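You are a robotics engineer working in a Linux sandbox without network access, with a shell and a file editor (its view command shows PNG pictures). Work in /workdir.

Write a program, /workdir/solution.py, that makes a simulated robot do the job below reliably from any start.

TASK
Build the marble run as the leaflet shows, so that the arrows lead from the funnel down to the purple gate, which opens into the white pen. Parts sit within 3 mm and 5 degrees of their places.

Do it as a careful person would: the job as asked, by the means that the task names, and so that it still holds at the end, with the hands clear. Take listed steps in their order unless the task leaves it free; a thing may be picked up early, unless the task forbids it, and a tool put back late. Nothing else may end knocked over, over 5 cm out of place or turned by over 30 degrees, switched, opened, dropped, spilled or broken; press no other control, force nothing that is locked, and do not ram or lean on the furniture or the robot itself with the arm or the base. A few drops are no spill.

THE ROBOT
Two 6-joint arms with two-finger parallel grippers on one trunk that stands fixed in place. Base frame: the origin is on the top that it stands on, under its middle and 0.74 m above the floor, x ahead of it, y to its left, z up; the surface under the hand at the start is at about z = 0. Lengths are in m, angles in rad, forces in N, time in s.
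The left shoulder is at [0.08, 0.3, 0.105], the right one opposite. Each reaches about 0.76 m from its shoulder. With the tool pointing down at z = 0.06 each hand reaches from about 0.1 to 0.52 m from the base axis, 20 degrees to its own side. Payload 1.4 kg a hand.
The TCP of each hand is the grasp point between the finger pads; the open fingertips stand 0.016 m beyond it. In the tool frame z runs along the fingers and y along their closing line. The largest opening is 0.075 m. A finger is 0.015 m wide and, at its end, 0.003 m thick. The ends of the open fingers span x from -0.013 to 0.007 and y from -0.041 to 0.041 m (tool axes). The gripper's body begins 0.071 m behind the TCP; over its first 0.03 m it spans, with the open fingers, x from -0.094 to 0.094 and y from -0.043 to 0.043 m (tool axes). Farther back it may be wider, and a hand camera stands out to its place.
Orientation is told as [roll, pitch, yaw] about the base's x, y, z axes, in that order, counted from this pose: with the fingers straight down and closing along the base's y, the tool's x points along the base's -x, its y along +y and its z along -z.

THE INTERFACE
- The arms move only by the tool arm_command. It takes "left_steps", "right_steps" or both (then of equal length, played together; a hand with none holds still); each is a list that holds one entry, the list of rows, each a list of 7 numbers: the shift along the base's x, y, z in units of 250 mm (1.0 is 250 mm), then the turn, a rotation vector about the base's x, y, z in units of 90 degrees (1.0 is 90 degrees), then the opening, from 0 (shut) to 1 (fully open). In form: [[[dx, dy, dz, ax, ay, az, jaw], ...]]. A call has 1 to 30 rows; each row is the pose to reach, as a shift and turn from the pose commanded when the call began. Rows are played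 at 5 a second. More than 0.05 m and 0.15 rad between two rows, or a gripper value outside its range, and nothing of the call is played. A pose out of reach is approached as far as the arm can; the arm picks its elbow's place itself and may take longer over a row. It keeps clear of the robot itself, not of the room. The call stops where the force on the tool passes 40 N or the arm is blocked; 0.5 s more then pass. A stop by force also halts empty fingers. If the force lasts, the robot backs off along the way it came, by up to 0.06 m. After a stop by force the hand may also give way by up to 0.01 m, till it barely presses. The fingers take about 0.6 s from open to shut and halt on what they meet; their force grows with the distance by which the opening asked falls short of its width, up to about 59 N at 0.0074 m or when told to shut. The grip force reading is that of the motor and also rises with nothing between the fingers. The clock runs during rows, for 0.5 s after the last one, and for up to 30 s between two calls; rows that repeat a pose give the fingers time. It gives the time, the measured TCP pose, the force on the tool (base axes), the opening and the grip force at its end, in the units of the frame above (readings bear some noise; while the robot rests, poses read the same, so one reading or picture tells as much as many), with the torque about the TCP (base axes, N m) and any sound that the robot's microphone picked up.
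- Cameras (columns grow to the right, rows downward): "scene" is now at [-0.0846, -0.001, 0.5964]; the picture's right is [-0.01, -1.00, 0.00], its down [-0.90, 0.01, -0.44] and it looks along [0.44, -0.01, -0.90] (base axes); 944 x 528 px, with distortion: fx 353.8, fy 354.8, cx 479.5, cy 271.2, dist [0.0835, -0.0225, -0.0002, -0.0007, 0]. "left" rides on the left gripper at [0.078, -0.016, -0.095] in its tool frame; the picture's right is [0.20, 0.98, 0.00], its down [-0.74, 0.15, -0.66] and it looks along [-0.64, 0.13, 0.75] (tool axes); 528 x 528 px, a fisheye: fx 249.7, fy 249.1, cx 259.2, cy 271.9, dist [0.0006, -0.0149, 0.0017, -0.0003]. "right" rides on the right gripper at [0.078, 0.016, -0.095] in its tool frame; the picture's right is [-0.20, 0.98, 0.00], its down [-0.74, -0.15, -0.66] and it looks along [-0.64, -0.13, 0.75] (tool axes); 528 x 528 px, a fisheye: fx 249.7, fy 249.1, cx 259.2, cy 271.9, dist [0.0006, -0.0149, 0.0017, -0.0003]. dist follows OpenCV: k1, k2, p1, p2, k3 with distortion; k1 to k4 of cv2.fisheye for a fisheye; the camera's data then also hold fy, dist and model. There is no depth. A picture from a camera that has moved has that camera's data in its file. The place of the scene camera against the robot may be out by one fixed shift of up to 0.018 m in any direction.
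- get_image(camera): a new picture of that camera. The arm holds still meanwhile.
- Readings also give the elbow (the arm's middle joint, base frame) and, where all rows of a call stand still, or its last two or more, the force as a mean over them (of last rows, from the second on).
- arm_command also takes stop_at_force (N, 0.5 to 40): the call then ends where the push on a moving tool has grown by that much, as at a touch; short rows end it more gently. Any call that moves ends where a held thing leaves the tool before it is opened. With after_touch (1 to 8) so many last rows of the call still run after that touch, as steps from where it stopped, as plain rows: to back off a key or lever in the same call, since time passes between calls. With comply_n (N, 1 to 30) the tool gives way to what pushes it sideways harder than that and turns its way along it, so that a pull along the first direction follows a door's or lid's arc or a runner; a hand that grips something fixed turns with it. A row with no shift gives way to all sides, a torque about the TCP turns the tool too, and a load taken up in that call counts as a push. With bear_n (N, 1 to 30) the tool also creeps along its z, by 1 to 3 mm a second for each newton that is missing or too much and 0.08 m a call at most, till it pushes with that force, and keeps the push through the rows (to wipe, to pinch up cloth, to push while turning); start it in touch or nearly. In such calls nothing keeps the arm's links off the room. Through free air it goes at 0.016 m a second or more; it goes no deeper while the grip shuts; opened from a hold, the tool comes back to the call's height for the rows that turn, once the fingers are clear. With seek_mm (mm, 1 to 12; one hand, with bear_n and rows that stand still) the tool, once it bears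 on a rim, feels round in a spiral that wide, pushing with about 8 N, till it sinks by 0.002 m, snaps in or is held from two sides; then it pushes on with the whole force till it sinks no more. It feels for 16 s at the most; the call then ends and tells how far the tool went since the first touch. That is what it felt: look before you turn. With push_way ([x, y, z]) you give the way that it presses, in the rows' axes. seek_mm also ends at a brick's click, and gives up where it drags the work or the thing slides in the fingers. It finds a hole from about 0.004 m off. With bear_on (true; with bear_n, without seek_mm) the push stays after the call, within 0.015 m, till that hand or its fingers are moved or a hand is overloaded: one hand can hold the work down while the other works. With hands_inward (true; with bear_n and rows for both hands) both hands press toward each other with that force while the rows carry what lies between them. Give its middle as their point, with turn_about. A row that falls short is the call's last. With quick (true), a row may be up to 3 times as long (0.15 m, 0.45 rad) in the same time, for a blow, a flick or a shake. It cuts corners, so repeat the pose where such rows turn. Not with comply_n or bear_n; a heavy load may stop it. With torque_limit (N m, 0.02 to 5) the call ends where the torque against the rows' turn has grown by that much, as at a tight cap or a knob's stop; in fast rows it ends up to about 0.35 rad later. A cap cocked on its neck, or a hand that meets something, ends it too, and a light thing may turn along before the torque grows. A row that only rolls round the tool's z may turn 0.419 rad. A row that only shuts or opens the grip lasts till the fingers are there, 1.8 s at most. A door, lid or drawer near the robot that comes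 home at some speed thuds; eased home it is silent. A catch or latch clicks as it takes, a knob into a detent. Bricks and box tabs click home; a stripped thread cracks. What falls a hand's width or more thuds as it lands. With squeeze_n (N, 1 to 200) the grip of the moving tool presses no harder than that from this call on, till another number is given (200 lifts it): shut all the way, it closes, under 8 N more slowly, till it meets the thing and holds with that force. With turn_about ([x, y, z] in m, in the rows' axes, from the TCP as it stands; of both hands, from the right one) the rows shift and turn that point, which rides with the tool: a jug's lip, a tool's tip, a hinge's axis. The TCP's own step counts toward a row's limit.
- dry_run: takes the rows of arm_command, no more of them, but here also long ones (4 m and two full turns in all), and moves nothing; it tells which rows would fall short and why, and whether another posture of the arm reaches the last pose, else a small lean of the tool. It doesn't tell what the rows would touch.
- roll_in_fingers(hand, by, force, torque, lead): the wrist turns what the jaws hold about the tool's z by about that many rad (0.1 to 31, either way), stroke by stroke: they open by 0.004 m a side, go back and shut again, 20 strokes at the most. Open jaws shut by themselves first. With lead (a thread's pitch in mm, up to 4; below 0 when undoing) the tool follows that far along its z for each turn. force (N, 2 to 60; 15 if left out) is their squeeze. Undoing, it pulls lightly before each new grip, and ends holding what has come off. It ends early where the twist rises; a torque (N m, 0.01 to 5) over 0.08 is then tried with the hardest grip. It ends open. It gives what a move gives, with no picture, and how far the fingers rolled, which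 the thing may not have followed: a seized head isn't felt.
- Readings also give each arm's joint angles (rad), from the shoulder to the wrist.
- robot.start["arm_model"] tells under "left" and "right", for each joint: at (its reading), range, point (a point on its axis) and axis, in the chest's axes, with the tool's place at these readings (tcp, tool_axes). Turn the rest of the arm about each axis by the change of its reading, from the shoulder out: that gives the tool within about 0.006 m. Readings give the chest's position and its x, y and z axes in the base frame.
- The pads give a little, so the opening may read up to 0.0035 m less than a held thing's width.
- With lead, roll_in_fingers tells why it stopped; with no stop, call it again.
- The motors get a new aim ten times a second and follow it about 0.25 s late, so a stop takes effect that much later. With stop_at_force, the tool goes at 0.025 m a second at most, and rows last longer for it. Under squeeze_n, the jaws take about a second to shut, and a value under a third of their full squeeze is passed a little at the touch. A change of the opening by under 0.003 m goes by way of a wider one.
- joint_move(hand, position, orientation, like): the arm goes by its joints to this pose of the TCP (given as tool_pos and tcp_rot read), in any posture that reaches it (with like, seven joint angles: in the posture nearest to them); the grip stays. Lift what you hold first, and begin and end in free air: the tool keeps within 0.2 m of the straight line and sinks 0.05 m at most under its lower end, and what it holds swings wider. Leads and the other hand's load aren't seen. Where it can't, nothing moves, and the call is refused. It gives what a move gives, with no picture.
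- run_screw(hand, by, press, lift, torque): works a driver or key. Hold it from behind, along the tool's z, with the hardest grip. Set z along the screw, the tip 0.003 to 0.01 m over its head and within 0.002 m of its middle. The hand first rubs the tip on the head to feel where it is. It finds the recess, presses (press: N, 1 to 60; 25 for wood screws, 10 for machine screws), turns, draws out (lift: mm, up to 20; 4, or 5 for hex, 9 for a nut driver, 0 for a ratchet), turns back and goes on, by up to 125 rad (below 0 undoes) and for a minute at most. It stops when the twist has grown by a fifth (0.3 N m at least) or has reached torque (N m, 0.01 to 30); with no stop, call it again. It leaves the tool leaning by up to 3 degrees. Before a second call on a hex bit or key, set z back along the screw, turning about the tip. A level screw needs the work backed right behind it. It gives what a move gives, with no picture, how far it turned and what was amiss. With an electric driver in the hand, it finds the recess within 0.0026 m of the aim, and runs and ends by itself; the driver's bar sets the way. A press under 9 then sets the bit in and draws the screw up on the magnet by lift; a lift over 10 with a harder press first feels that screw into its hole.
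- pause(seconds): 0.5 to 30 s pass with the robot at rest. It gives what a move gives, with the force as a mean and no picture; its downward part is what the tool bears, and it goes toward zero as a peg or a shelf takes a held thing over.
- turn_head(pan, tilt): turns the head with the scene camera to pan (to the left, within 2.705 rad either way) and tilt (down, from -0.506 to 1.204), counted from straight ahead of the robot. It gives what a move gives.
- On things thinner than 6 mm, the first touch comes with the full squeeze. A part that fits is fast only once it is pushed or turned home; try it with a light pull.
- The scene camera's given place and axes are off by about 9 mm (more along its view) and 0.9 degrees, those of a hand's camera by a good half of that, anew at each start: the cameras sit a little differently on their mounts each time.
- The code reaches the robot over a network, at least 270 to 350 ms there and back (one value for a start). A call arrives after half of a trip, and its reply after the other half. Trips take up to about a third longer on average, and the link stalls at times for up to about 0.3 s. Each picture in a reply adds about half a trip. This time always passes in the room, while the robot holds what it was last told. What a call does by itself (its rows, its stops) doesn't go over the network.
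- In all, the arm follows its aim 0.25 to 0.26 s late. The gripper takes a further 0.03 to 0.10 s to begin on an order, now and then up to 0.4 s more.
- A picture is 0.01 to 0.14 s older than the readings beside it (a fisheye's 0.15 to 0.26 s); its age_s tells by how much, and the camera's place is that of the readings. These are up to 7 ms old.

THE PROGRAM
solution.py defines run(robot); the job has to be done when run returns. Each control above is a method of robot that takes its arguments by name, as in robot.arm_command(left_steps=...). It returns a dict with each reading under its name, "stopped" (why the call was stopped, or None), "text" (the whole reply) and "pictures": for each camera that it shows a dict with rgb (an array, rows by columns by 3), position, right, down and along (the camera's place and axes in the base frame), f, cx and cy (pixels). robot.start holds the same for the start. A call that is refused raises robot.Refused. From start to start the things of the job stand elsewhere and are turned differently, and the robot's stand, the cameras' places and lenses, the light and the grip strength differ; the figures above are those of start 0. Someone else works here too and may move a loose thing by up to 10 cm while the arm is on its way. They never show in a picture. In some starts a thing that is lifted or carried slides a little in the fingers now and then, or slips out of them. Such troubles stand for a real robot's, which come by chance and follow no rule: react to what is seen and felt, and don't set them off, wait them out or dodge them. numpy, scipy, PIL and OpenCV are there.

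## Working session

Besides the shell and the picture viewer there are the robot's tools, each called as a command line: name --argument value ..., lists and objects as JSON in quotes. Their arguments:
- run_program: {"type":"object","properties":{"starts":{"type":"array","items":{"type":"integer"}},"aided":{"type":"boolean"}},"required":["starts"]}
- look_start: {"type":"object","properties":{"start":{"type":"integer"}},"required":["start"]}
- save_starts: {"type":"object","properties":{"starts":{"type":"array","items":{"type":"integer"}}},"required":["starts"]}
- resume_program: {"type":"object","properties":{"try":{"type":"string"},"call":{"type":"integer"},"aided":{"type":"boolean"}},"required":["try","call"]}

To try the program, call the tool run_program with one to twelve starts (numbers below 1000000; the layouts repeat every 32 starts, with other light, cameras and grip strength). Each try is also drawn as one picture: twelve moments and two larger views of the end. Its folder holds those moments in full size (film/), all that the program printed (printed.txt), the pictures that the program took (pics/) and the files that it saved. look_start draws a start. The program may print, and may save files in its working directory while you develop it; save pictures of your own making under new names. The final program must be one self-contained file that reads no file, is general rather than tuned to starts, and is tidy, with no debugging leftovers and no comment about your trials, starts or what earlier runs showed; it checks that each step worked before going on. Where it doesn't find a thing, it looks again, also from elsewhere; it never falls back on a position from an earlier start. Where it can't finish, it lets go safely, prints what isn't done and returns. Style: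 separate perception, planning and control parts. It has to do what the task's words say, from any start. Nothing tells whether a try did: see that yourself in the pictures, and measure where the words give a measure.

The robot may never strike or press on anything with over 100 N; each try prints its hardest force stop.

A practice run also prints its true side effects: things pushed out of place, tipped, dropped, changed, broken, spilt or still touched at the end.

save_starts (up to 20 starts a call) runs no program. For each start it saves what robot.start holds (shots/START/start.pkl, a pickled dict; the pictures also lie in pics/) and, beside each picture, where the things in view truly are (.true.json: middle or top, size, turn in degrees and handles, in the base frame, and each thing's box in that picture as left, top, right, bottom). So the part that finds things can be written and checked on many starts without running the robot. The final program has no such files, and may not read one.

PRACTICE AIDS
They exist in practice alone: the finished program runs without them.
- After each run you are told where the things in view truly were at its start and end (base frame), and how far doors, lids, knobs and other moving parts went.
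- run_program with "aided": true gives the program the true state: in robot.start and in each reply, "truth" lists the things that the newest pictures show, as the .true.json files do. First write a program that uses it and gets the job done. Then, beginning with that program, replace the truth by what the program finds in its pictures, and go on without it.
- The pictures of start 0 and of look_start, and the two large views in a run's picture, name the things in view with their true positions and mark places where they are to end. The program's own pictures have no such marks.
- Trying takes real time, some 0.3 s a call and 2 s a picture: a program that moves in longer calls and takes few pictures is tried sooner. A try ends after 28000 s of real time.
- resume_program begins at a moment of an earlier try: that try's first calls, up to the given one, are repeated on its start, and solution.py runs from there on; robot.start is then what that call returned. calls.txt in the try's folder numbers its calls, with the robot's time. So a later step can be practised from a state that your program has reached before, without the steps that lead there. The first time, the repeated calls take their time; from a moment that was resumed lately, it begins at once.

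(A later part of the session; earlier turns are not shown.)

```bash
cd /workdir/dev; cat src/36_world.py
```

```text
# ======================================================================================
# Perception: one Kalman filter over the arms' errors, the cameras' mounts and the things
# ======================================================================================

TABLE_X = (-0.03, 0.72)


def spread(shift, turn):
    """Six standard deviations, from mm and degrees (one number or three each)."""
    return np.r_[np.ones(3) * shift * MM, np.ones(3) * turn * DEG]


class Belief:
    """A Gaussian belief over blocks of six numbers."""

    def __init__(self):
        self.mean, self.cov = np.zeros(0), np.zeros((0, 0))

    def add(self, sigma):
        block = slice(len(self.mean), len(self.mean) + 6)
        self.mean, self.cov = np.pad(self.mean, (0, 6)), np.pad(self.cov, (0, 6))
        self.blur(block, sigma)
        return block

    def blur(self, block, sigma, axes=np.eye(3)):
        root = np.kron(np.eye(2), axes) * sigma
        self.cov[block, block] += root @ root.T

    def tie(self, block, rows):
        """Lets a new block's error follow the others: by rows times theirs."""
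        mix = np.eye(len(self.mean))
        mix[block] += rows
        self.cov = mix @ self.cov @ mix.T

    def fade(self, block, keep, sigma):
        """Keeps only a share of what is known of a block whose spread, unobserved, is sigma."""
        self.mean[block] *= keep
        self.cov[block] *= keep
        self.cov[:, block] *= keep
        self.blur(block, sigma * np.sqrt(1 - keep ** 2))


class Node:
    """An estimated pose: an anchor in the parent's axes (or the base frame), and a step from it."""

    def __init__(self, belief, parent, anchor, sigma):
        self.belief, self.parent, self.anchor = belief, parent, anchor
        self.block = belief.add(sigma)

    def attach(self, parent, anchor, sigma):
        self.parent, self.anchor = parent, anchor
        self.belief.fade(self.block, 0.0, sigma)

    def blur(self, sigma, axes=np.eye(3)):
        """Adds doubt along the parent's axes, or along other axes given in those."""
        self.belief.blur(self.block, sigma, axes)

    @property
    def doubt(self):
        return np.sqrt(np.abs(np.diag(self.belief.cov)[self.block]))

    @property
    def local(self):
        return stepped(self.anchor, self.belief.mean[self.block])

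    @property
    def pose(self):
        return self.parent.pose @ self.local if self.parent else self.local

    def twists(self):
        """How the pose moves (the origin's velocity, then the turn) with each number of the belief."""
        twists = self.parent.twists() if self.parent else np.zeros((6, len(self.belief.mean)))
        axes = self.parent.pose[:3, :3] if self.parent else np.eye(3)
        twists[:, self.block] = np.block([[axes, np.cross(self.pose[:3, 3], axes.T).T], [0 * axes, axes]])
        return twists


class Thing(Node):
    """A thing on the table (no parent), in a hand or seated on the board."""
    ON_TABLE = spread((8, 8, 0), (0, 0, 4))

    def __init__(self, belief, kind, pose, camera):
        super().__init__(belief, None, pose, self.ON_TABLE)
        self.kind = kind
        self.heading_known = not kind.headings
        twists, ray = camera.twists(), pose[:3, 3] - camera.pose[:3, 3]
        moves = twists[:3] + np.cross(twists[3:].T, pose[:3, 3]).T
        belief.tie(self.block, np.r_[moves - np.outer(ray / ray[2], moves[2]), UP[:, None] * twists[3:]])


class Hand:
    """Where a hand truly is for its joint readings."""
    DRIFT = np.array([2.0, 3.0, 3.0, 3.0, 3.0, 2.0]) * 1e-3  # joint errors that change with posture

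    def __init__(self, belief, name, read_pose, camera_pose):
        self.belief, self.name = belief, name
        self.foot = Node(belief, None, frame(place=ARM_FOOT[name]), spread((8, 4, 4), (0.5, 1.0, 0.1)))
        self.offset = belief.add(np.array([0.7, 0.8, 1.0, 2.2, 2.0, 2.5]) * DEG)
        self.drift = belief.add(self.DRIFT)
        self.camera = Node(belief, self, inverse(read_pose) @ camera_pose, spread(4, 0.25))
        self.joints, self.slack, self.width = self.read_joints(read_pose), np.zeros(6), FULL_OPENING

    def read_joints(self, read_pose):
        return solve_joints(shifted(read_pose, -ARM_FOOT[self.name]))

    def read_pose(self, joints):
        return shifted(link_poses(joints)[..., -1, :, :], ARM_FOOT[self.name])

    def moved_to(self, read_pose):
        change = self.read_joints(read_pose) - self.joints
        if np.isfinite(change).all():
            self.joints = self.joints + change
            self.slack = np.clip(self.slack - change, -BACKLASH, BACKLASH)
            self.belief.fade(self.drift, np.exp(-0.01 - length(change) / 1.5), self.DRIFT)

    @property
    def error(self):
        return self.belief.mean[self.offset] + self.belief.mean[self.drift] + self.slack

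    def links(self, joints):
        """True poses of the joints and the hand at some readings."""
        return self.foot.pose @ link_poses(joints + self.error)

    def solve(self, poses):
        """The readings at which the hand truly has these poses."""
        return solve_joints(inverse(self.foot.pose) @ poses) - self.error

    @property
    def pose(self):
        return self.links(self.joints)[-1]

    def twists(self):
        twists = self.foot.twists()
        twists[:, self.offset] = twists[:, self.drift] = joint_twists(self.links(self.joints))
        return twists

    def gripper(self):
        """Shapes and poses of the two fingers, then of the body."""
        pose = self.pose
        return [(FINGERS[side], pose @ upright(0, side * self.width / 2)) for side in (1, -1)] + [(GRIPPER_BODY, pose)]

    def balls(self, joints, opening, load=None):
        """Balls (..., n, 4) that cover the arm, then the hand, its fingers and its load."""
        links = self.links(joints)
        own = [HAND_BALLS, [np.r_[carry(self.camera.local, CAMERA_BALL[None, :3])[0], CAMERA_BALL[3]]], finger_balls(opening)]
        if load:
            skin = load.kind.shape.points
            own.append(np.pad(carry(load.local, skin[::len(skin) // 45]), ((0, 0), (0, 1))))
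        own = np.concatenate(own)
        centres = np.concatenate([carry(links[..., joint, :, :], np.array([place])) for joint, place, _ in ARM_BALLS]
                                 + [carry(links[..., -1, :, :], own[:, :3])], -2)
        radii = np.r_[[radius for _, _, radius in ARM_BALLS], own[:, 3]]
        return np.concatenate([centres, np.broadcast_to(radii[:, None], centres.shape[:-1] + (1,))], -1)

    def screens(self, camera):
        """Balls that may hide things from a camera; its own gripper is drawn exactly and so left out."""
        balls, links = self.balls(self.joints, self.width), self.links(self.joints)
        upper_arm = np.linspace(self.foot.pose[:3, 3] - 0.05 * UP, links[2, :3, 3], 10)
        return np.r_[np.c_[upper_arm, np.full(10, 0.05)], balls[:len(ARM_BALLS)] if camera is self.camera else balls]


@dataclass
class Sight:
    """A picture after it has been fitted."""
    picture: Picture
    camera: Node
    shown: dict = field(default_factory=dict)    # thing: number of outline points in view
    support: dict = field(default_factory=dict)  # thing: share of them that lie on an edge

    def confirms(self, thing):
        return self.shown.get(thing, 0) >= 12 and self.support[thing] >= 0.5

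    def denies(self, thing):
        return self.shown.get(thing, 0) >= 25 and self.support[thing] < 0.35


class World:
    """All that is known of the robot and the table."""
    EDGE_SIGMA = 0.6      # pixels
    EDGES_PER_BODY = 25   # neighbouring edge points err alike, so more than these add nothing
    HEADING_MARGIN = 22   # mm^2

    def __init__(self, start):
        self.belief = Belief()
        self.hands = {name: Hand(self.belief, name, tool_pose(start, name), Picture(start["pictures"][name]).pose)
                      for name in HANDS}
        self.head = Node(self.belief, None, np.eye(4), spread(8, 0.2))
        self.cameras = {name: hand.camera for name, hand in self.hands.items()}
        self.cameras["scene"] = Node(self.belief, self.head, np.eye(4), spread(5, 0.5))
        self.whites = {}
        self.things = []
        self.table_y = (-0.35, 0.35)

    def all_of(self, kind):
        return [thing for thing in self.things if thing.kind is kind]

    @property
    def board(self):
        return self.all_of(BOARD)[0]

    def bodies(self, camera, but=None):
        """Shapes and poses, in a camera's axes, of the things and then of the camera's own gripper."""
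        bodies = [(thing.kind.shape, thing.pose) for thing in self.things if thing is not but]
        bodies += camera.parent.gripper() if isinstance(camera.parent, Hand) else []
        view = inverse(camera.pose)
        return [(shape, view @ pose) for shape, pose in bodies]

    def screened(self, camera, points):
        """Whether an arm stands between a camera and points given in its axes."""
        balls = np.concatenate([hand.screens(camera) for hand in self.hands.values()])
        centres = carry(inverse(camera.pose), balls[:, :3])
        along = unit(points) @ centres.T
        return ((length(centres) ** 2 - along ** 2 < (balls[:, 3] + 5 * MM) ** 2)
                & (along > balls[:, 3]) & (along < length(points)[:, None])).any(1)

    def take_in(self, name, data):
        """Starts a sight from a camera's new picture."""
        picture, camera = Picture(data), self.cameras[name]
        if name in self.hands:
            self.hands[name].moved_to(picture.pose @ inverse(camera.anchor))
        else:
            self.head.anchor = picture.pose
            self.head.blur(spread(0.7, 0.07))
        table = np.array(list(itertools.product(np.arange(0, 0.7, 0.015), np.arange(*self.table_y, 0.015), [0])))
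        points = carry(inverse(camera.pose), table)
        points = points[picture.shows(points)]
        points = points[cast(self.bodies(camera), unit(points))[0] > length(points)]
        white = table_grey(picture.sample(picture.project(points))) if len(points) >= 20 else None
        if white is not None:
            self.whites[name] = white
        picture.balance(self.whites.get(name, np.full(3, 150.0)))
        return Sight(picture, camera)

    def fit(self, sight):
        """Corrects the belief so that the outlines of things and fingers lie on the picture's edges."""
        picture, camera, belief = sight.picture, sight.camera, self.belief
        movers = self.things + [camera.parent] * 2 * isinstance(camera.parent, Hand)
        wanted = [i for i, mover in enumerate(movers) if getattr(mover, "kind", None) not in (LEAFLET, DISH)]
        values, vectors = np.linalg.eigh(belief.cov)
        root = (vectors * np.sqrt(np.abs(values)))[:, values > 1e-14]
        camera_twists = camera.twists()
        twists = np.array([(mover.twists() - camera_twists) @ root for mover in movers])
        prior, step = belief.mean.copy(), self._first_guess(sight, twists)
        for shrink in 0.6 ** np.arange(8):
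            belief.mean = prior + root @ step
            bodies = self.bodies(camera)
            borders = outline(picture, bodies, wanted)
            points = borders.seen_from([pose for _, pose in bodies])
            unsure = np.array([not getattr(mover, "heading_known", True) for mover in movers])
            keep = ~self.screened(camera, points) & ~(unsure[borders.body] & np.isin(borders.inner, INK))
            borders, points = borders[keep], points[keep]
            if not len(borders):
                belief.mean = prior
                return sight
            pull = np.einsum("ni,nij->nj", borders.normal, picture.slopes(points)) @ camera.pose[:3, :3].T
            rows = np.einsum("ni,nij->nj", np.c_[pull, np.cross(carry(camera.pose, points), pull)], twists[borders.body])
            spans = np.maximum(3, shrink * np.clip(3 + 2.5 * length(rows), 6, 24))
            offsets, quality = find_edges(picture, borders, picture.project(points), spans)
            counts = np.bincount(borders.body, minlength=len(movers))
            trust = (quality * np.minimum(1, self.EDGES_PER_BODY / counts[borders.body])
                     * np.where(borders.inner == COLOUR["brown"], 0.15, 1) / (self.EDGE_SIGMA * spans / 3) ** 2)
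            offsets = offsets + rows @ step
            for width in (1.0, 0.7, 0.5, 0.4, 0.33):
                weights = trust / (1 + ((offsets - rows @ step) / (width * spans)) ** 2) ** 2
                certainty = np.eye(len(step)) + rows.T @ (rows * weights[:, None])
                step = np.linalg.solve(certainty, rows.T @ (weights * offsets))
            if spans.max() <= 3:
                break
        belief.mean, belief.cov = prior + root @ step, root @ np.linalg.solve(certainty, root.T)
        on_edge = ramp(quality, 0, 2 * ANY_EDGE) * (np.abs(offsets - rows @ step) < 1.5)
        plain = ~np.isin(borders.inner, INK)
        for index, thing in enumerate(self.things):
            own = (borders.body == index) & plain
            sight.shown[thing], sight.support[thing] = own.sum(), on_edge[own].sum() / max(own.sum(), 1)
        return sight

    def _first_guess(self, sight, twists):
        """Where the camera may be far off, a step of the belief that puts the things on their colours."""
        picture, pose = sight.picture, sight.camera.pose
        standing = [i for i, thing in enumerate(self.things) if thing.kind.probes and thing.parent is None]
        if not standing:
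            return np.zeros(twists.shape[2])
        common = twists[standing].mean(0)
        hand = self.bodies(sight.camera)[len(self.things):]
        probes, doubt = [], 0.0
        for thing in (self.things[i] for i in standing if self.things[i].kind is not LEAFLET):
            for colour, points in thing.kind.probes.items():
                points = carry(thing.pose, MM * np.array(points, float))
                seen = carry(inverse(pose), points)
                points = points[picture.shows(seen, 20) & np.isinf(cast(hand, unit(seen))[0])]
                if len(points):
                    moves = common[:3] + np.cross(common[3:].T, points[:, None]).swapaxes(1, 2)
                    probes.append((colour, points, moves))
                    doubt = max(doubt, np.sqrt((moves[0] ** 2).sum()) * picture.focal[0] / length(points[0] - pose[:3, 3]))
        if doubt < 10:
            return np.zeros(twists.shape[2])
        basis = np.linalg.svd(common, full_matrices=False)[2]
        random, middle, width = np.random.default_rng(0), np.zeros(6), 1.2 * np.eye(6)
        for softness in (9, 6, 4, 3, 2):
            trials = middle + random.normal(size=(500, 6)) @ width
            score = -0.3 * (trials ** 2).sum(1)
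            for colour, points, moves in probes:
                moved = carry(inverse(pose), points + np.einsum("nij,tj->tni", moves @ basis.T, trials))
                layer = cv2.GaussianBlur(picture.colour_map(colour), (0, 0), softness)
                score += picture.sample(picture.project(moved), layer).sum(1)
            best = trials[np.argsort(-score)[:40]]
            middle, width = best.mean(0), 1.3 * np.linalg.cholesky(np.cov(best.T) + 1e-4 * np.eye(6)).T
        return middle @ basis

    def search(self, sight, kind, x_range, y_range, but=None):
        """Poses of things of a kind that the picture shows and that are not known yet, the best first."""
        picture, view = sight.picture, inverse(sight.camera.pose)
        margin = kind.shape.reach + 20 * MM
        overhead = Overhead(picture, view, *((low - margin, high + margin) for low, high in (x_range, y_range)))
        seeds = (colour_seeds(overhead, kind, np.eye(4), kind.search_turns) if kind.probes
                 else rim_seeds(overhead, 27.5 * MM, 42 * MM))
        seeds = [seed for seed in seeds if x_range[0] < seed[0, 3] < x_range[1] and y_range[0] < seed[1, 3] < y_range[1]]
        if kind is LEAFLET:
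            return seeds[:1]
        taken = Room([(thing.kind.blocks, thing.pose) for thing in self.things if thing is not but])
        others, found = self.bodies(sight.camera, but), []
        seeds = itertools.islice((seed for seed in seeds if not taken.holds(kind, seed)), 16)
        trials = [polish(picture, view, kind, seed, others) for seed in seeds]
        for score, pose, _ in sorted(trials, key=lambda trial: -trial[0]):
            if score > 0.45 and not taken.holds(kind, pose):
                found.append(pose)
                taken.add(kind.blocks, pose)
        return found

    def missing(self):
        return EXPECTED - Counter(thing.kind for thing in self.things)

    def complete(self, sight):
        """Adds those of the missing things that the picture clearly shows."""
        known = len(self.things)
        for kind, count in self.missing().items():
            for pose in self.search(sight, kind, TABLE_X, self.table_y)[:count]:
                self.things.append(Thing(self.belief, kind, pose, sight.camera))
        if len(self.things) > known:
            self.fit(sight)
            self.things[known:] = [thing for thing in self.things[known:]
                                   if thing.kind in (LEAFLET, DISH) or sight.support.get(thing, 0) >= 0.55]

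    def judge_heading(self, sight, thing):
        """Turns a chute or the gate to the heading that suits the picture best, and notes if that is sure."""
        kind, camera = thing.kind, sight.camera
        scores = heading_scores(sight.picture, kind, inverse(camera.pose) @ thing.pose, self.bodies(camera, thing))
        turns = wrap(np.array(kind.headings))
        best = scores.argmax()
        margin = scores[best] - scores[np.abs(wrap(turns - turns[best])) > 35 * DEG].max()
        sure = margin > self.HEADING_MARGIN and sight.picture.fisheye
        if (sure or not thing.heading_known) and scores[best] > scores[0] + 1:
            thing.anchor = frame(thing.anchor[:3, :3] @ axis_turn(2, turns[best]), thing.anchor[:3, 3])
            thing.blur(spread(0, (0, 0, 6)))
        thing.heading_known |= sure
        return margin
```

```bash
cd /workdir/dev; cat src/50_plan.py; cat hook.py
```

```text
# ======================================================================================
# Planning
# ======================================================================================

TILTS = np.arange(-30, 61, 10) * DEG  # about the closing line; positive lowers the camera
PAD = 4 * MM                          # the middle of the pads lies this far beyond the TCP
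AROUND = np.arange(24) * 15 * DEG


def grasp_pose(yaw, tilt, height, along=0.0):
    """A hand pose in a thing's axes, with the pads' middle on the thing's middle line."""
    return upright(along, 0, height, yaw) @ frame(axis_turn(1, -np.asarray(tilt))) @ frame(place=(0, 0, PAD))


@dataclass(frozen=True)
class Way:
    """How a hand comes to a part and leaves it."""
    spare: float        # opening beyond the part's width
    back: float         # straight run along the hand's axis
    table_lift: float   # straight rise of the part over the table
    tower_lift: float   # and over its slot
    cost: float

    def opening(self, width):
        return min(width + self.spare, FULL_OPENING)

    def entry(self, hold):
        return hold @ frame(place=(0, 0, self.back))

    def lift(self, on_tower):
        return (self.tower_lift if on_tower else self.table_lift) * UP


WAYS = (Way(30 * MM, 60 * MM, 55 * MM, 34 * MM, 0.0), Way(30 * MM, 28 * MM, 15 * MM, 19 * MM, 1.5),
        Way(14 * MM, 28 * MM, 15 * MM, 19 * MM, 3.0))


@dataclass
class Grasps:
    """Ways to hold a kind of part. Those in one row differ only by a turn that the part does not show."""
    poses: np.ndarray
    costs: np.ndarray
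    width: float

    @classmethod
    def of_rows(cls, rows, height, width):
        """rows: yaws, tilt, place along the part, cost."""
        return cls(np.array([grasp_pose(np.array(yaws), tilt, height, along) for yaws, tilt, along, _ in rows]),
                   np.array([cost + 1.5 * (tilt - 15 * DEG) ** 2 for _, tilt, _, cost in rows]), width)

    @classmethod
    def firm(cls, kind):
        """Grasps that are good for pressing the part home; they keep off the gate's spout and window."""
        if kind.round:
            rows = [(AROUND, tilt, 0, 0) for tilt in TILTS]
        elif len(kind.sockets) == 2:
            rows = [([yaw], tilt, along * MM, abs(along) / 30) for yaw in (0, np.pi) for tilt in TILTS
                    for along in (0, -18, 18)]
        else:
            rows = [([(yaw + aside) * DEG], tilt, 0, 0.7 * (yaw == 0) + (aside / 45) ** 2)
                    for yaw in (0, 180) for aside in (-40, -20, 0, 20, 40) for tilt in TILTS]
        return cls.of_rows(rows, kind.grip_height, kind.grip_width)

    @classmethod
    def makeshift(cls, kind):
        """Grasps from any side at the top of a tube, good only for bringing the part nearer."""
        yaws = [AROUND] if kind.round else AROUND[:, None]
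        rows = [(yaw, tilt, along, 3.0) for along in kind.sockets for yaw in yaws for tilt in TILTS]
        grasps = cls.of_rows(rows, kind.top_grip_height, kind.top_grip_width)
        balls = np.r_[HAND_BALLS, [NOMINAL_CAMERA_BALL]]
        return grasps[Room([(kind.blocks, np.eye(4))]).gaps(carry(grasps.poses, balls[:, :3]), balls[:, 3]).min((1, 2)) > 5 * MM]

    def __getitem__(self, rows):
        return Grasps(self.poses[rows], self.costs[rows], self.width)


@dataclass
class Move:
    """One carry: a hand takes a thing with a grasp and sets it down at goal, in a slot or on the table."""
    hand: Hand
    thing: Thing
    grasp: np.ndarray
    width: float
    goal: np.ndarray
    slot: Slot
    cost: float


def by_cost(move):
    return move.cost


class Planner:
    RELAY_COST = 3.0      # of setting a part down and taking it anew
    PATH_MARGINS = (28 * MM, 16 * MM, 8 * MM)
    LEVERS = np.array([0.45, 0.45, 0.35, 0.25, 0.2, 0.12])  # travel of the hand per rad of each joint

    def __init__(self, world):
        self.world = world
        self.grasps = {kind: (Grasps.firm(kind), Grasps.makeshift(kind)) for kind in PARTS.values()}
        self.failures = []  # hand and pose of grasps that did not work

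    def room(self, hand, *but):
        """What a hand must keep clear of, with the other arm parked."""
        room = Room([(thing.kind.blocks, thing.pose) for thing in self.world.things
                     if thing not in but and not isinstance(thing.parent, Hand)])
        for block in ROBOT_BLOCKS:
            room.add([block])
        for other in self.world.hands.values():
            if other is not hand:
                room.add([(x, y, 0, 0, r, z - r, z + r) for x, y, z, r in other.balls(PARKED, FULL_OPENING) / MM])
        return room

    def clearance(self, hand, joints, opening, room, load=None, table_allowance=0.0):
        """The least gap to the room, the table, the walls at its sides and the upper arm."""
        balls = hand.balls(joints, opening, load)
        centres, radii = balls[..., :3], balls[..., 3]
        right, left = self.world.table_y
        gaps = np.minimum.reduce([room.gaps(centres, radii), centres[..., 1] - radii - right,
                                  left + 0.15 - centres[..., 1] - radii,
                                  centres[..., 2] - radii + table_allowance * (radii < 6 * MM)])
        shoulder, elbow = (hand.links(joints)[..., joint, None, :3, 3] for joint in (1, 2))
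        reach, way = centres[..., len(ARM_BALLS):, :] - shoulder, elbow - shoulder
        share = np.clip((reach * way).sum(-1) / (way * way).sum(-1), 0, 1)
        own = length(reach - share[..., None] * way) - radii[..., len(ARM_BALLS):] - UPPER_ARM_RADIUS
        return np.minimum(gaps.min(-1), own.min(-1))

    @staticmethod
    def posture_cost(joints):
        """Grows near the joints' limits, at full stretch and with a wrist bent aside; inf beyond."""
        margin = np.minimum(joints - JOINT_LOW, JOINT_HIGH - joints).min(-1)
        elbow, aside, roll = joints[..., 2], joints[..., 4], joints[..., 5]
        cost = 2.5 * ramp(margin, 0.25, 0.05) ** 2 + 3 * ramp(elbow, -0.6, -1.15) ** 2 + 0.8 * aside ** 2 + 0.08 * roll ** 2
        return np.where((margin > 0.05) & (elbow > -1.15) & (np.abs(aside) < 1.1), cost, np.inf)

    def _rate_way(self, hand, holds, width, way, on_tower, room):
        entries = way.entry(holds)
        joints = hand.solve(np.stack([holds, (holds + entries) / 2, entries, shifted(holds, way.lift(on_tower))]))
        costs = self.posture_cost(joints).max(0) + way.cost
        usable = np.isfinite(costs)
        if usable.any():
            gaps = self.clearance(hand, joints[:, usable], way.opening(width), room, table_allowance=13 * MM).min(0)
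            costs[usable] += np.where(gaps > 2 * MM, 5 * ramp(gaps, 18 * MM, 2 * MM) ** 2, np.inf)
        return costs

    def rate(self, hand, holds, width, on_tower, room):
        """The cost of each hand pose as a place to take or leave a part, and the best of the WAYS there."""
        costs, ways = np.full(holds.shape[:-2], np.inf), np.zeros(holds.shape[:-2], int)
        least = self.posture_cost(hand.solve(holds))
        for index, way in enumerate(WAYS):
            worth = least + way.cost < costs
            if worth.any():
                trial = self._rate_way(hand, holds[worth], width, way, on_tower, room)
                ways[worth] = np.where(trial < costs[worth], index, ways[worth])
                costs[worth] = np.minimum(trial, costs[worth])
        for failed_hand, failed in self.failures:
            alike = (length(holds[..., :3, 3] - failed[:3, 3]) < 12 * MM) & (
                np.abs(holds[..., :3, :3] - failed[:3, :3]).max((-1, -2)) < 0.3)
            costs += 2.0 * (alike & (failed_hand is hand))
        return costs, ways

    def best_hold(self, hand, thing, holds, width, on_tower):
        """Of some hand poses at a part, the best with its way, or None; the first is preferred."""
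        costs, ways = self.rate(hand, holds, width, on_tower, self.room(hand, thing))
        best = (costs + 0.4 * (np.arange(len(costs)) > 0)).argmin()
        return (holds[best], WAYS[ways[best]]) if np.isfinite(costs[best]) else None

    def _station(self, grasps, pose, on_tower, rooms):
        """For each hand and row of grasps, the least cost at a pose of the part, and its column."""
        costs = np.array([self.rate(hand, pose @ grasps.poses, grasps.width, on_tower, room)[0]
                          for hand, room in rooms.items()])
        return costs.min(-1) + grasps.costs / 2, costs.argmin(-1)

    def _free_spots(self, thing):
        """Poses on the table, clear of everything else, where a part may be set down in passing."""
        kind, (right, left) = thing.kind, self.world.table_y
        room = self.room(self.world.hands["left"], thing)
        turns = [0] if kind.round else np.arange(12) * 30 * DEG
        x, y, turn = np.array(list(itertools.product(
            np.arange(0.12, 0.5, 0.04), np.arange(max(right + 0.12, -0.6), min(left - 0.12, 0.6), 0.04), turns))).T
        spots = upright(x, y, 0, turn)
        gaps = room.gaps(carry(spots, kind.shape.points[::len(kind.shape.points) // 40])).min(1)
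        costs = 2 * ramp(gaps, 45 * MM, 15 * MM)
        order = np.argsort(costs + 2.5 * np.abs(y) + np.random.default_rng(0).uniform(0, 1, len(spots)))
        order = order[gaps[order] > 15 * MM][:60 if kind.round else 200]
        return spots[order], costs[order]

    def _cheapest(self, thing, grasps, rooms, goals, slot, further):
        """The best carry with these grasps to one of the goals, given the costs that follow at each."""
        take, take_columns = self._station(grasps, thing.pose, False, rooms)
        rows = np.argsort(take.min(0))[:40]
        grasps, take, take_columns = grasps[rows], take[:, rows], take_columns[:, rows]
        leave, leave_columns = map(np.array, zip(*(self._station(grasps, goal, slot is not None, rooms) for goal in goals)))
        total = take + leave + further[:, None, None]
        goal, side, row = np.unravel_index(total.argmin(), total.shape)
        grasp = grasps.poses[row, take_columns[side, row]]
        end = goals[goal] @ grasps.poses[row, leave_columns[goal, side, row]] @ inverse(grasp)
        return Move(list(rooms)[side], thing, grasp, grasps.width, end, slot, total.min())

    def _direct(self, thing, slot):
        rooms = {hand: self.room(hand, thing) for hand in self.world.hands.values()}
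        goals = [self.world.board.pose @ slot.on_board]
        return self._cheapest(thing, self.grasps[thing.kind][0], rooms, goals, slot, np.zeros(1))

    def _relayed(self, thing, slot):
        """The best carry to a spot from which the part gets to the slot in one or two more; any spot if no slot."""
        rooms = {hand: self.room(hand, thing) for hand in self.world.hands.values()}
        firm, makeshift = self.grasps[thing.kind]
        spots, spot_costs = self._free_spots(thing)
        further = spot_costs + self.RELAY_COST
        if slot:
            at_slot = self._station(firm, self.world.board.pose @ slot.on_board, True, rooms)[0]
            at_spots = np.array([self._station(firm, spot, False, rooms)[0] for spot in spots])
            at_once = further + (at_spots + at_slot).min((1, 2))
            onward = np.minimum(at_slot, (at_spots + at_once[:, None, None]).min(0))
            further = further + (at_spots + onward).min((1, 2))
        best = np.argsort(further)[:40]
        move = self._cheapest(thing, firm, rooms, spots[best], None, further[best])
        if move.cost > further.min() + 4:
            move = min(move, self._cheapest(thing, makeshift, rooms, spots[best], None, further[best]), key=by_cost)
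        return move

    def _clearing(self, thing):
        """A carry that takes away a loose neighbour, if the part can be grasped without its neighbours."""
        loose = [other for other in self.world.things if other.kind in self.grasps and other.parent is None]
        options = []
        for hand, grasps in itertools.product(self.world.hands.values(), self.grasps[thing.kind]):
            holds = (thing.pose @ grasps.poses).reshape(-1, 4, 4)
            costs = self.rate(hand, holds, grasps.width, False, self.room(hand, *loose))[0]
            options.append((costs.min(), hand, holds[costs.argmin()]))
        cost, hand, hold = min(options, key=lambda option: option[0])
        if np.isfinite(cost):
            balls = hand.balls(hand.solve(hold), FULL_OPENING)
            gaps = {other: Room([(other.kind.blocks, other.pose)]).gaps(balls[:, :3], balls[:, 3]).min()
                    for other in loose if other is not thing}
            return [self._relayed(other, None) for other in gaps if gaps[other] < 10 * MM]
        return []

    def next_move(self, slots):
        """The best carry toward filling one of the slots, or None."""
        pairs = [(thing, slot) for slot in slots for thing in self.world.all_of(slot.kind) if thing.parent is None]
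        moves = [self._direct(*pair) for pair in pairs]
        if min(map(by_cost, moves), default=0) > self.RELAY_COST + 2.5:
            moves += [self._relayed(*pair) for pair in pairs]
        if np.isinf(min(map(by_cost, moves), default=0)):
            moves += [move for thing in dict(pairs) for move in self._clearing(thing)]
        return min((move for move in moves if np.isfinite(move.cost)), key=by_cost, default=None)

    def vantage(self, hand, point, distance, margin, earlier=()):
        """Joints from which the hand's camera sees a point, if possible from a new side; or None."""
        yaw, tilt, back = np.array(list(itertools.product(
            AROUND, np.arange(-10, 61, 10) * DEG, distance * np.array([1, 1.4, 2, 3])))).T
        poses = frame(place=point) @ grasp_pose(yaw, tilt, 0.0) @ upright(-0.15 * back, 0, back)
        joints = hand.solve(poses)
        costs = self.posture_cost(joints) + back / distance + (tilt + 10 * DEG) ** 2
        usable = np.isfinite(costs)
        costs[usable] += np.where(self.clearance(hand, joints[usable], FULL_OPENING, self.room(hand)) > margin, 0, np.inf)
        sides = unit((poses @ hand.camera.local)[:, :3, 3] - point)
        for eye in earlier:
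            costs += 4 * ramp(length(sides - unit(eye - point)), 0.8, 0.0)
        return joints[costs.argmin()] if np.isfinite(costs.min()) else None

    def route(self, hand, goal, opening, load=None):
        """Rows of joints that lead the arm to goal clear of everything; or None."""
        room = self.room(hand, load)
        ends = np.array([hand.joints, goal])
        end_gaps, end_places = self.clearance(hand, ends, opening, room, load), hand.links(ends)[:, -1, :3, 3]

        def leg(start, end):
            joints = np.linspace(start, end, 2 + int(np.abs(end - start) @ self.LEVERS / 0.008))
            from_ends = length(hand.links(joints)[:, -1, None, :3, 3] - end_places)
            return joints, self.clearance(hand, joints, opening, room, load), (end_gaps + 0.15 * from_ends).min(1)

        nodes = self._waypoints(hand, ends)
        nodes = np.r_[ends, nodes[self.clearance(hand, nodes, opening, room, load) > np.minimum(end_gaps.min(), 0.02)]]
        legs = {}
        for margin in self.PATH_MARGINS:
            lengths = length((nodes[:, None] - nodes) * self.LEVERS) + 0.05
            for _ in range(150):
                previous = dijkstra(lengths, indices=1, return_predecessors=True)[1]
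                if previous[0] < 0:
                    break
                path = [0]
                while path[-1] != 1:
                    path.append(previous[path[-1]])
                for pair in zip(path, path[1:]):
                    if pair not in legs:
                        legs[pair] = leg(*nodes[list(pair)])
                    _, gaps, at_hand = legs[pair]
                    if (gaps < np.minimum(margin, at_hand) - 3 * MM).any():
                        lengths[pair] = lengths[pair[::-1]] = 0
                        break
                else:
                    return np.concatenate([self._paced(hand, *legs[pair][:2]) for pair in zip(path, path[1:])])
        return None

    def _waypoints(self, hand, ends):
        """Postures above the two ends, between them and scattered about."""
        poses = hand.links(ends)[:, -1]
        raised = [hand.solve(shifted(poses, height * UP)) for height in (0.04, 0.09, 0.16)]
        raised += [hand.solve(poses @ frame(place=(0, 0, back))) for back in (0.05, 0.11)]
        raised += [ends + share * (PARKED - ends) * [0, 1, 1, 1, 1, 0] for share in (0.15, 0.3, 0.55, 1.0)]
        random = np.random.default_rng(0)
        between = ends[0] + random.uniform(0, 1, (50, 1)) * (ends[1] - ends[0])
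        between += random.uniform(0, 0.7, (50, 1)) * (PARKED - between) * [0, 1, 1, 1, 1, 0] + random.normal(0, 0.15, (50, 6))
        nodes = np.concatenate(raised + [np.mean(raised, 1), between, [PARKED]])
        return nodes[np.minimum(nodes - JOINT_LOW, JOINT_HIGH - nodes).min(1) > 0.03]

    def _paced(self, hand, joints, gaps):
        """Thins a leg out to rows: short ones near things and at its ends, where the lagging arm cuts corners."""
        poses = hand.links(joints)[:, -1]
        travel = length(np.diff(carry(poses, MM * np.array([[0, 0, 0], [-90, 0, 90], [90, 0, 90]])), axis=0)).max(1)
        turn = Rotation.from_matrix(poses[1:, :3, :3] @ np.swapaxes(poses[:-1, :3, :3], 1, 2)).magnitude()
        done = np.cumsum(travel)
        stride = np.minimum.reduce([0.010 + 0.6 * np.maximum(gaps[1:], 0), 0.016 + 0.7 * np.minimum(done, done[-1] - done)])
        time = np.r_[0, np.cumsum(np.maximum(travel / np.minimum(stride, 0.044), turn / 0.13) + 1e-9)]
        shares = np.interp(np.linspace(0, time[-1], 2 + int(time[-1]))[1:], time, np.linspace(0, 1, len(joints)))
        return joints[0] + shares[:, None] * (joints[-1] - joints[0])




# ---- development hook ----
import pickle as _pk, time as _tm, traceback as _tb
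_run=run
class _Rec:
    def __init__(s,r): s._r=r;s.start=r.start;s.Refused=r.Refused;s._f=open('log.pkl','wb');s._n=0;s._put('start',{},r.start)
    def _put(s,name,k,out):
        o=dict(out)
        if 'pictures' in o: o['pictures']={c:{a:b for a,b in p.items() if a!='rgb'} for c,p in o['pictures'].items()}
        _pk.dump((name,k,o),s._f);s._f.flush()
    def __getattr__(s,name):
        def call(**k):
            try: out=getattr(s._r,name)(**k)
            except s.Refused as e: s._put(name,k,{'refused':str(e)});raise
            s._put(name,k,out);return out
        return call
def run(robot):
    try: _run(_Rec(robot))
    except Exception: print(_tb.format_exc()[-900:])
    print('cpu',round(_tm.process_time()))
```

```bash
cd /workdir/dev; cat replay.py; cat t2.py; cat lib.py | head -60; cat t_plan.py; cat all_plan.sh; ls /workdir/runs | tail -20; ls /workdir/shots | wc -l
```

```text
"""replay.py RUN [first last] [-d]: runs the current code on a try's recorded replies."""
from lib import *
class End(BaseException): pass
def load(run):
    a=str(run).split('_');d=glob.glob(f'/workdir/runs/{int(a[0]):03d}_'+('start'+a[1] if a[1:] else '*'))[0];f=open(d+'/log.pkl','rb');L=[]
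    while True:
        try: L.append(pickle.load(f))
        except Exception: break
    return d,L
class Fake:
    class Refused(Exception): pass
    def __init__(s,run):
        s.d,s.L=load(run);s.i=0;s.files=sorted(f for f in glob.glob(s.d+'/pics/*.png') if '/000_' not in f)
        s.start=s.L[0][2];s.truth=s.start.get('truth')
        for c,p in s.start['pictures'].items(): p['rgb']=cv2.imread(f'{s.d}/pics/000_{c}.png')[...,::-1]
    def __getattr__(s,name):
        def call(**k):
            s.i+=1
            if s.i>=len(s.L): raise End('log ends')
            n,kk,o=s.L[s.i]
            if n!=name or k.get('camera')!=kk.get('camera'): raise End(f'diverges at {s.i}: {name} vs {n}')
            if 'refused' in o: raise s.Refused(o['refused'])
            if n=='get_image': o=dict(o);o['pictures']={k['camera']:dict(o['pictures'][k['camera']],rgb=cv2.imread(s.files.pop(0))[...,::-1])}
            s.truth=o.get('truth',s.truth);s.out=o
            return o
        return call
def errors(w,truth,things):
    out=[]
    for t in things:
        c=[x for x in truth or [] if NAMES.get(x['name']) is t.kind]
        if not c or t.kind is LEAFLET: continue
        mid=carry(t.pose,t.kind.shape.middle[None])[0];x=min(c,key=lambda x:length(mid-x['centre']));d=(mid-x['centre'])/MM
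        if length(d)<40: out.append((t,d,wrap(yaw_of(t.pose)-x['yaw']*DEG)/DEG))
    return out
if __name__=='__main__':
    a=[x for x in sys.argv[1:] if x[0]!='-'];r=Fake(a[0]);lo,hi=(int(a[1]),int(a[2])) if len(a)>2 else (0,9999);job=Job(r);w=job.world
    fit=World.fit
    def fit2(self,sight):
        if r.i>hi: raise End('done')
        t0=time.time();fit(self,sight)
        if r.i>=lo:
            cam=[k for k,v in w.cameras.items() if v is sight.camera][0];who=sys._getframe(2).f_code.co_name
            E=errors(w,r.truth,[t for t in w.things if sight.shown.get(t,0)>12])
            near=sorted([t for t in sight.shown if sight.shown[t]>12],key=lambda t:length(t.pose[:3,3]-(sight.camera.parent.pose if cam!='scene' else sight.camera.pose)[:3,3]))
            e={t:(d,y) for t,d,y in E}
            txt=' '.join(f"{t.kind.name[:3]}:{sight.support[t]:.2f}"+(f"{e[t][0].round(1)}"+(f"{e[t][1]:.0f}" if not t.kind.round else '') if t in e else '') for t in near[:2 if cam!='scene' else 0])
            weak=' '.join(f"{t.kind.name[:3]}:{sight.support[t]:.2f}" for t in near[2 if cam!='scene' else 0:] if sight.support[t]<.55)
            print(r.i,cam[0],who[:9],txt,'| n',len(near),'err',np.mean([d for _,d,_ in E],0).round(1) if E else '',('weak '+weak) if weak else '')
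            if '-d' in sys.argv: cv2.imwrite(f'/workdir/v/r{r.i}.jpg',draw(w,sight,2))
        return sight
    World.fit=fit2
    jh=World.judge_heading
    def jh2(self,s,t):
        m=jh(self,s,t)
        if r.i>=lo: print('   heading',t.kind.name,round(m),t.heading_known,(t.doubt[5]/DEG).round(1))
        return m
    World.judge_heading=jh2
    try: job.run()
    except End as e: print(e)
    except Setback as e: print('Setback',r.i,e)
from replay import *
run,lo,hi=sys.argv[1],int(sys.argv[2]),int(sys.argv[3])
r=Fake(run);job=Job(r);w=job.world;play=Arm._play;cur={}
st=Job.seat
def seat(self,m): cur['m']=m;st(self,m);cur.clear()
Job.seat=seat
def p2(self,aims):
    play(self,aims)
    if r.i>hi: raise End
    if r.i>=lo:
        h=self.hand;o=self.readings;f=[sys._getframe(k).f_code.co_name for k in(1,2,3,4)];f=[x for x in f if x not in('follow','follow')][:2]
        t=''
        if cur:
            m=cur['m'];S=job.seat_of(m.slot);P=m.thing.pose;t=f' rel{(P[:3,3]-S[:3,3])/MM} lean{lean_of(P)/DEG:.1f}'+('' if m.thing.kind.round else f' yaw{wrap(yaw_of(P)-yaw_of(S))/DEG:.1f}')
        print(r.i,h.name[0],'/'.join(f),len(aims),t,'F',np.round(o[h.name+'_force']),'lag',((h.read_joints(self.aimed)-h.joints)*1e3).round(),'w%.1f'%(h.width/MM),'CLICK' if 'click' in o['text'] else '',[l for l in o['text'].split('\n') if 'sound' in l or 'heard' in l] or '')
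Arm._play=p2
fit=World.fit
def fit2(self,s):
    fit(self,s)
    if r.i>=lo and cur:
        m=cur['m'];S=job.seat_of(m.slot);P=m.thing.pose;e=errors(w,r.truth,[m.thing,w.board])
        print(r.i,'  look',f'sup{s.support.get(m.thing,0):.2f} rel{(P[:3,3]-S[:3,3])/MM} lean{lean_of(P)/DEG:.1f}',[d.round(1).tolist() for _,d,_ in e],[x['foot_top_z'] for x in r.truth or [] if NAMES.get(x['name']) is m.thing.kind and length(x['centre'][:2]-P[:2,3])<.02][-3:])
        cv2.imwrite(f'/workdir/v/r{r.i}.jpg',draw(w,s,2))
    return s
World.fit=fit2
np.set_printoptions(precision=1)
try: job.run()
except BaseException as e: print(repr(e))
import sys,json,pickle,time,glob,os;sys.path.insert(0,'/workdir/dev')
os.environ.setdefault('OPENBLAS_NUM_THREADS','1')
for _f in sorted(glob.glob('/workdir/dev/src/*.py')): exec(compile(open(_f).read(),_f,'exec'))
np.set_printoptions(precision=2,suppress=True,linewidth=170)
from lay import truth
NAMES={'marble run board':BOARD,'marble run leaflet':LEAFLET,'purple gate':PARTS['gate'],'tower tube':PARTS['tube'],'tower roof':PARTS['roof'],'marble funnel':PARTS['funnel'],**{k:v for k,v in PARTS.items() if 'chute' in k}}
def truth_pose(t):
    T=upright(t['centre'][0],t['centre'][1],t['foot_top_z'][0],t['yaw']*DEG)
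    if 'leaflet' in t['name']: return T@upright(0,-.0965)
    return T@upright(-.0035,0) if t['name']=='purple gate' else T
def draw(world,sight,scale=2,things=None):
    pic=sight.picture;bodies=world.bodies(sight.camera);B=outline(pic,bodies,range(len(bodies)-pic.fisheye));X=B.seen_from([b[1] for b in bodies]);px=pic.project(X)
    im=cv2.resize(np.clip(pic.rgb[...,::-1]*170,0,255).astype(np.uint8),None,fx=scale,fy=scale,interpolation=cv2.INTER_CUBIC)
    if len(B):
      off,q=find_edges(pic,B,px,np.full(len(B),3.))
      for p,o,w in zip(px,off,q): cv2.circle(im,tuple(((p+.5)*scale*16-8).astype(int).tolist()),int(5*scale),(0,255,0) if w>.25 and abs(o)<1.5 else (255,0,255),-1,cv2.LINE_AA,4)
    return np.ascontiguousarray(im[::-1,::-1]) if pic.fisheye else im
from lib import *
RIGHT={0:-.62,1:-.4,2:-.68,3:-.84,4:-.4,5:-.68,6:-.78,7:-.72,8:-.7,9:-.5,10:-.54,11:-.97,12:-.79,13:-.62,14:-.68,15:-.55,16:-.91,17:-.82,18:-.56,19:-.8,20:-.39,21:-.58,22:-.8,23:-.78,24:-.72,25:-.9,26:-.9,27:-.75,28:-.61,29:-.81,30:-.67,31:-.62}
for s in map(int,sys.argv[1:]):
    st=pickle.load(open(f'/workdir/shots/{s}/start.pkl','rb'));w=World(st);w.table_y=(RIGHT[s],RIGHT[s]+1.33);t0=time.time()
    w.things=[Thing(w.belief,NAMES[t['name']],truth_pose(t),w.cameras['left']) for t in truth(s) if t['name'] in NAMES]
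    if not w.all_of(LEAFLET): w.things.append(Thing(w.belief,LEAFLET,upright(.525,RIGHT[s]+.67,0,-np.pi/2),w.cameras['left']))
    p=Planner(w);log=[];rows=0
    for h in w.hands.values(): h.joints=PARKED.copy()
    for k,step in enumerate(DESIGN):
        slots=[Slot(PARTS[n],k,pegs) for n,pegs in step]
        while slots:
            m=p.next_move(slots)
            if m is None:
                log.append('FAIL:'+str(slots[0]));sl=slots.pop(0);c=[t for t in w.all_of(sl.kind) if t.parent is None]
                if c: c[0].attach(w.board,sl.on_board,np.zeros(6))
                continue
            h,t=m.hand,m.thing;hold=t.pose@m.grasp;tilt=np.arctan2(m.grasp[2,0],m.grasp[2,2])/DEG
            _,way=p.best_hold(h,t,hold[None],m.width,False);leave=m.goal@m.grasp;_,way2=p.best_hold(h,t,leave[None],m.width,m.slot is not None)
            r=p.route(h,h.solve(way.entry(hold)),way.opening(m.width));bad='!a' if r is None else '';rows+=len(r) if r is not None else 0
            h.joints=h.solve(shifted(hold,way.lift(False)));t.attach(h,inverse(m.grasp),np.zeros(6))
            r=p.route(h,h.solve(shifted(leave,way2.lift(m.slot is not None))),m.width,t);bad+='!b' if r is None else '';rows+=len(r) if r is not None else 0
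            h.joints=h.solve(way2.entry(leave));bad+='' if way is way2 is WAYS[0] else 'w%d%d'%(WAYS.index(way),WAYS.index(way2));bad+='T' if abs(m.grasp[2,3]-PAD*m.grasp[2,2]-t.kind.grip_height)>.001 else ''
            if m.slot: t.attach(w.board,m.slot.on_board,np.zeros(6));slots.remove(m.slot)
            else: t.attach(None,m.goal,np.zeros(6))
            if p.route(h,PARKED,way2.opening(m.width)) is None: bad+='!c'
            log.append(f"{t.kind.name[:2]}{h.name[0].upper()}{tilt:.0f}{'' if m.slot else '>'}{'' if m.cost<4 else '(%.0f)'%m.cost}{bad}")
            if len(log)>40: slots=[]
    print(s,' '.join(log),rows,round(time.time()-t0),flush=True)
(python3 t_plan.py $(seq 0 2 31) > /tmp/p1.txt &  python3 t_plan.py $(seq 1 2 31) > /tmp/p2.txt; wait); cat /tmp/p1.txt /tmp/p2.txt | sort -n
002_start1
004_start0
005_start0
006_start0
007_start14
007_start30
007_start5
008_start1
009_start0
010_start0
010_start5
011_start0
012_start0
012_start5
013_start0
014_start0
014_start37
015_start0
32
```

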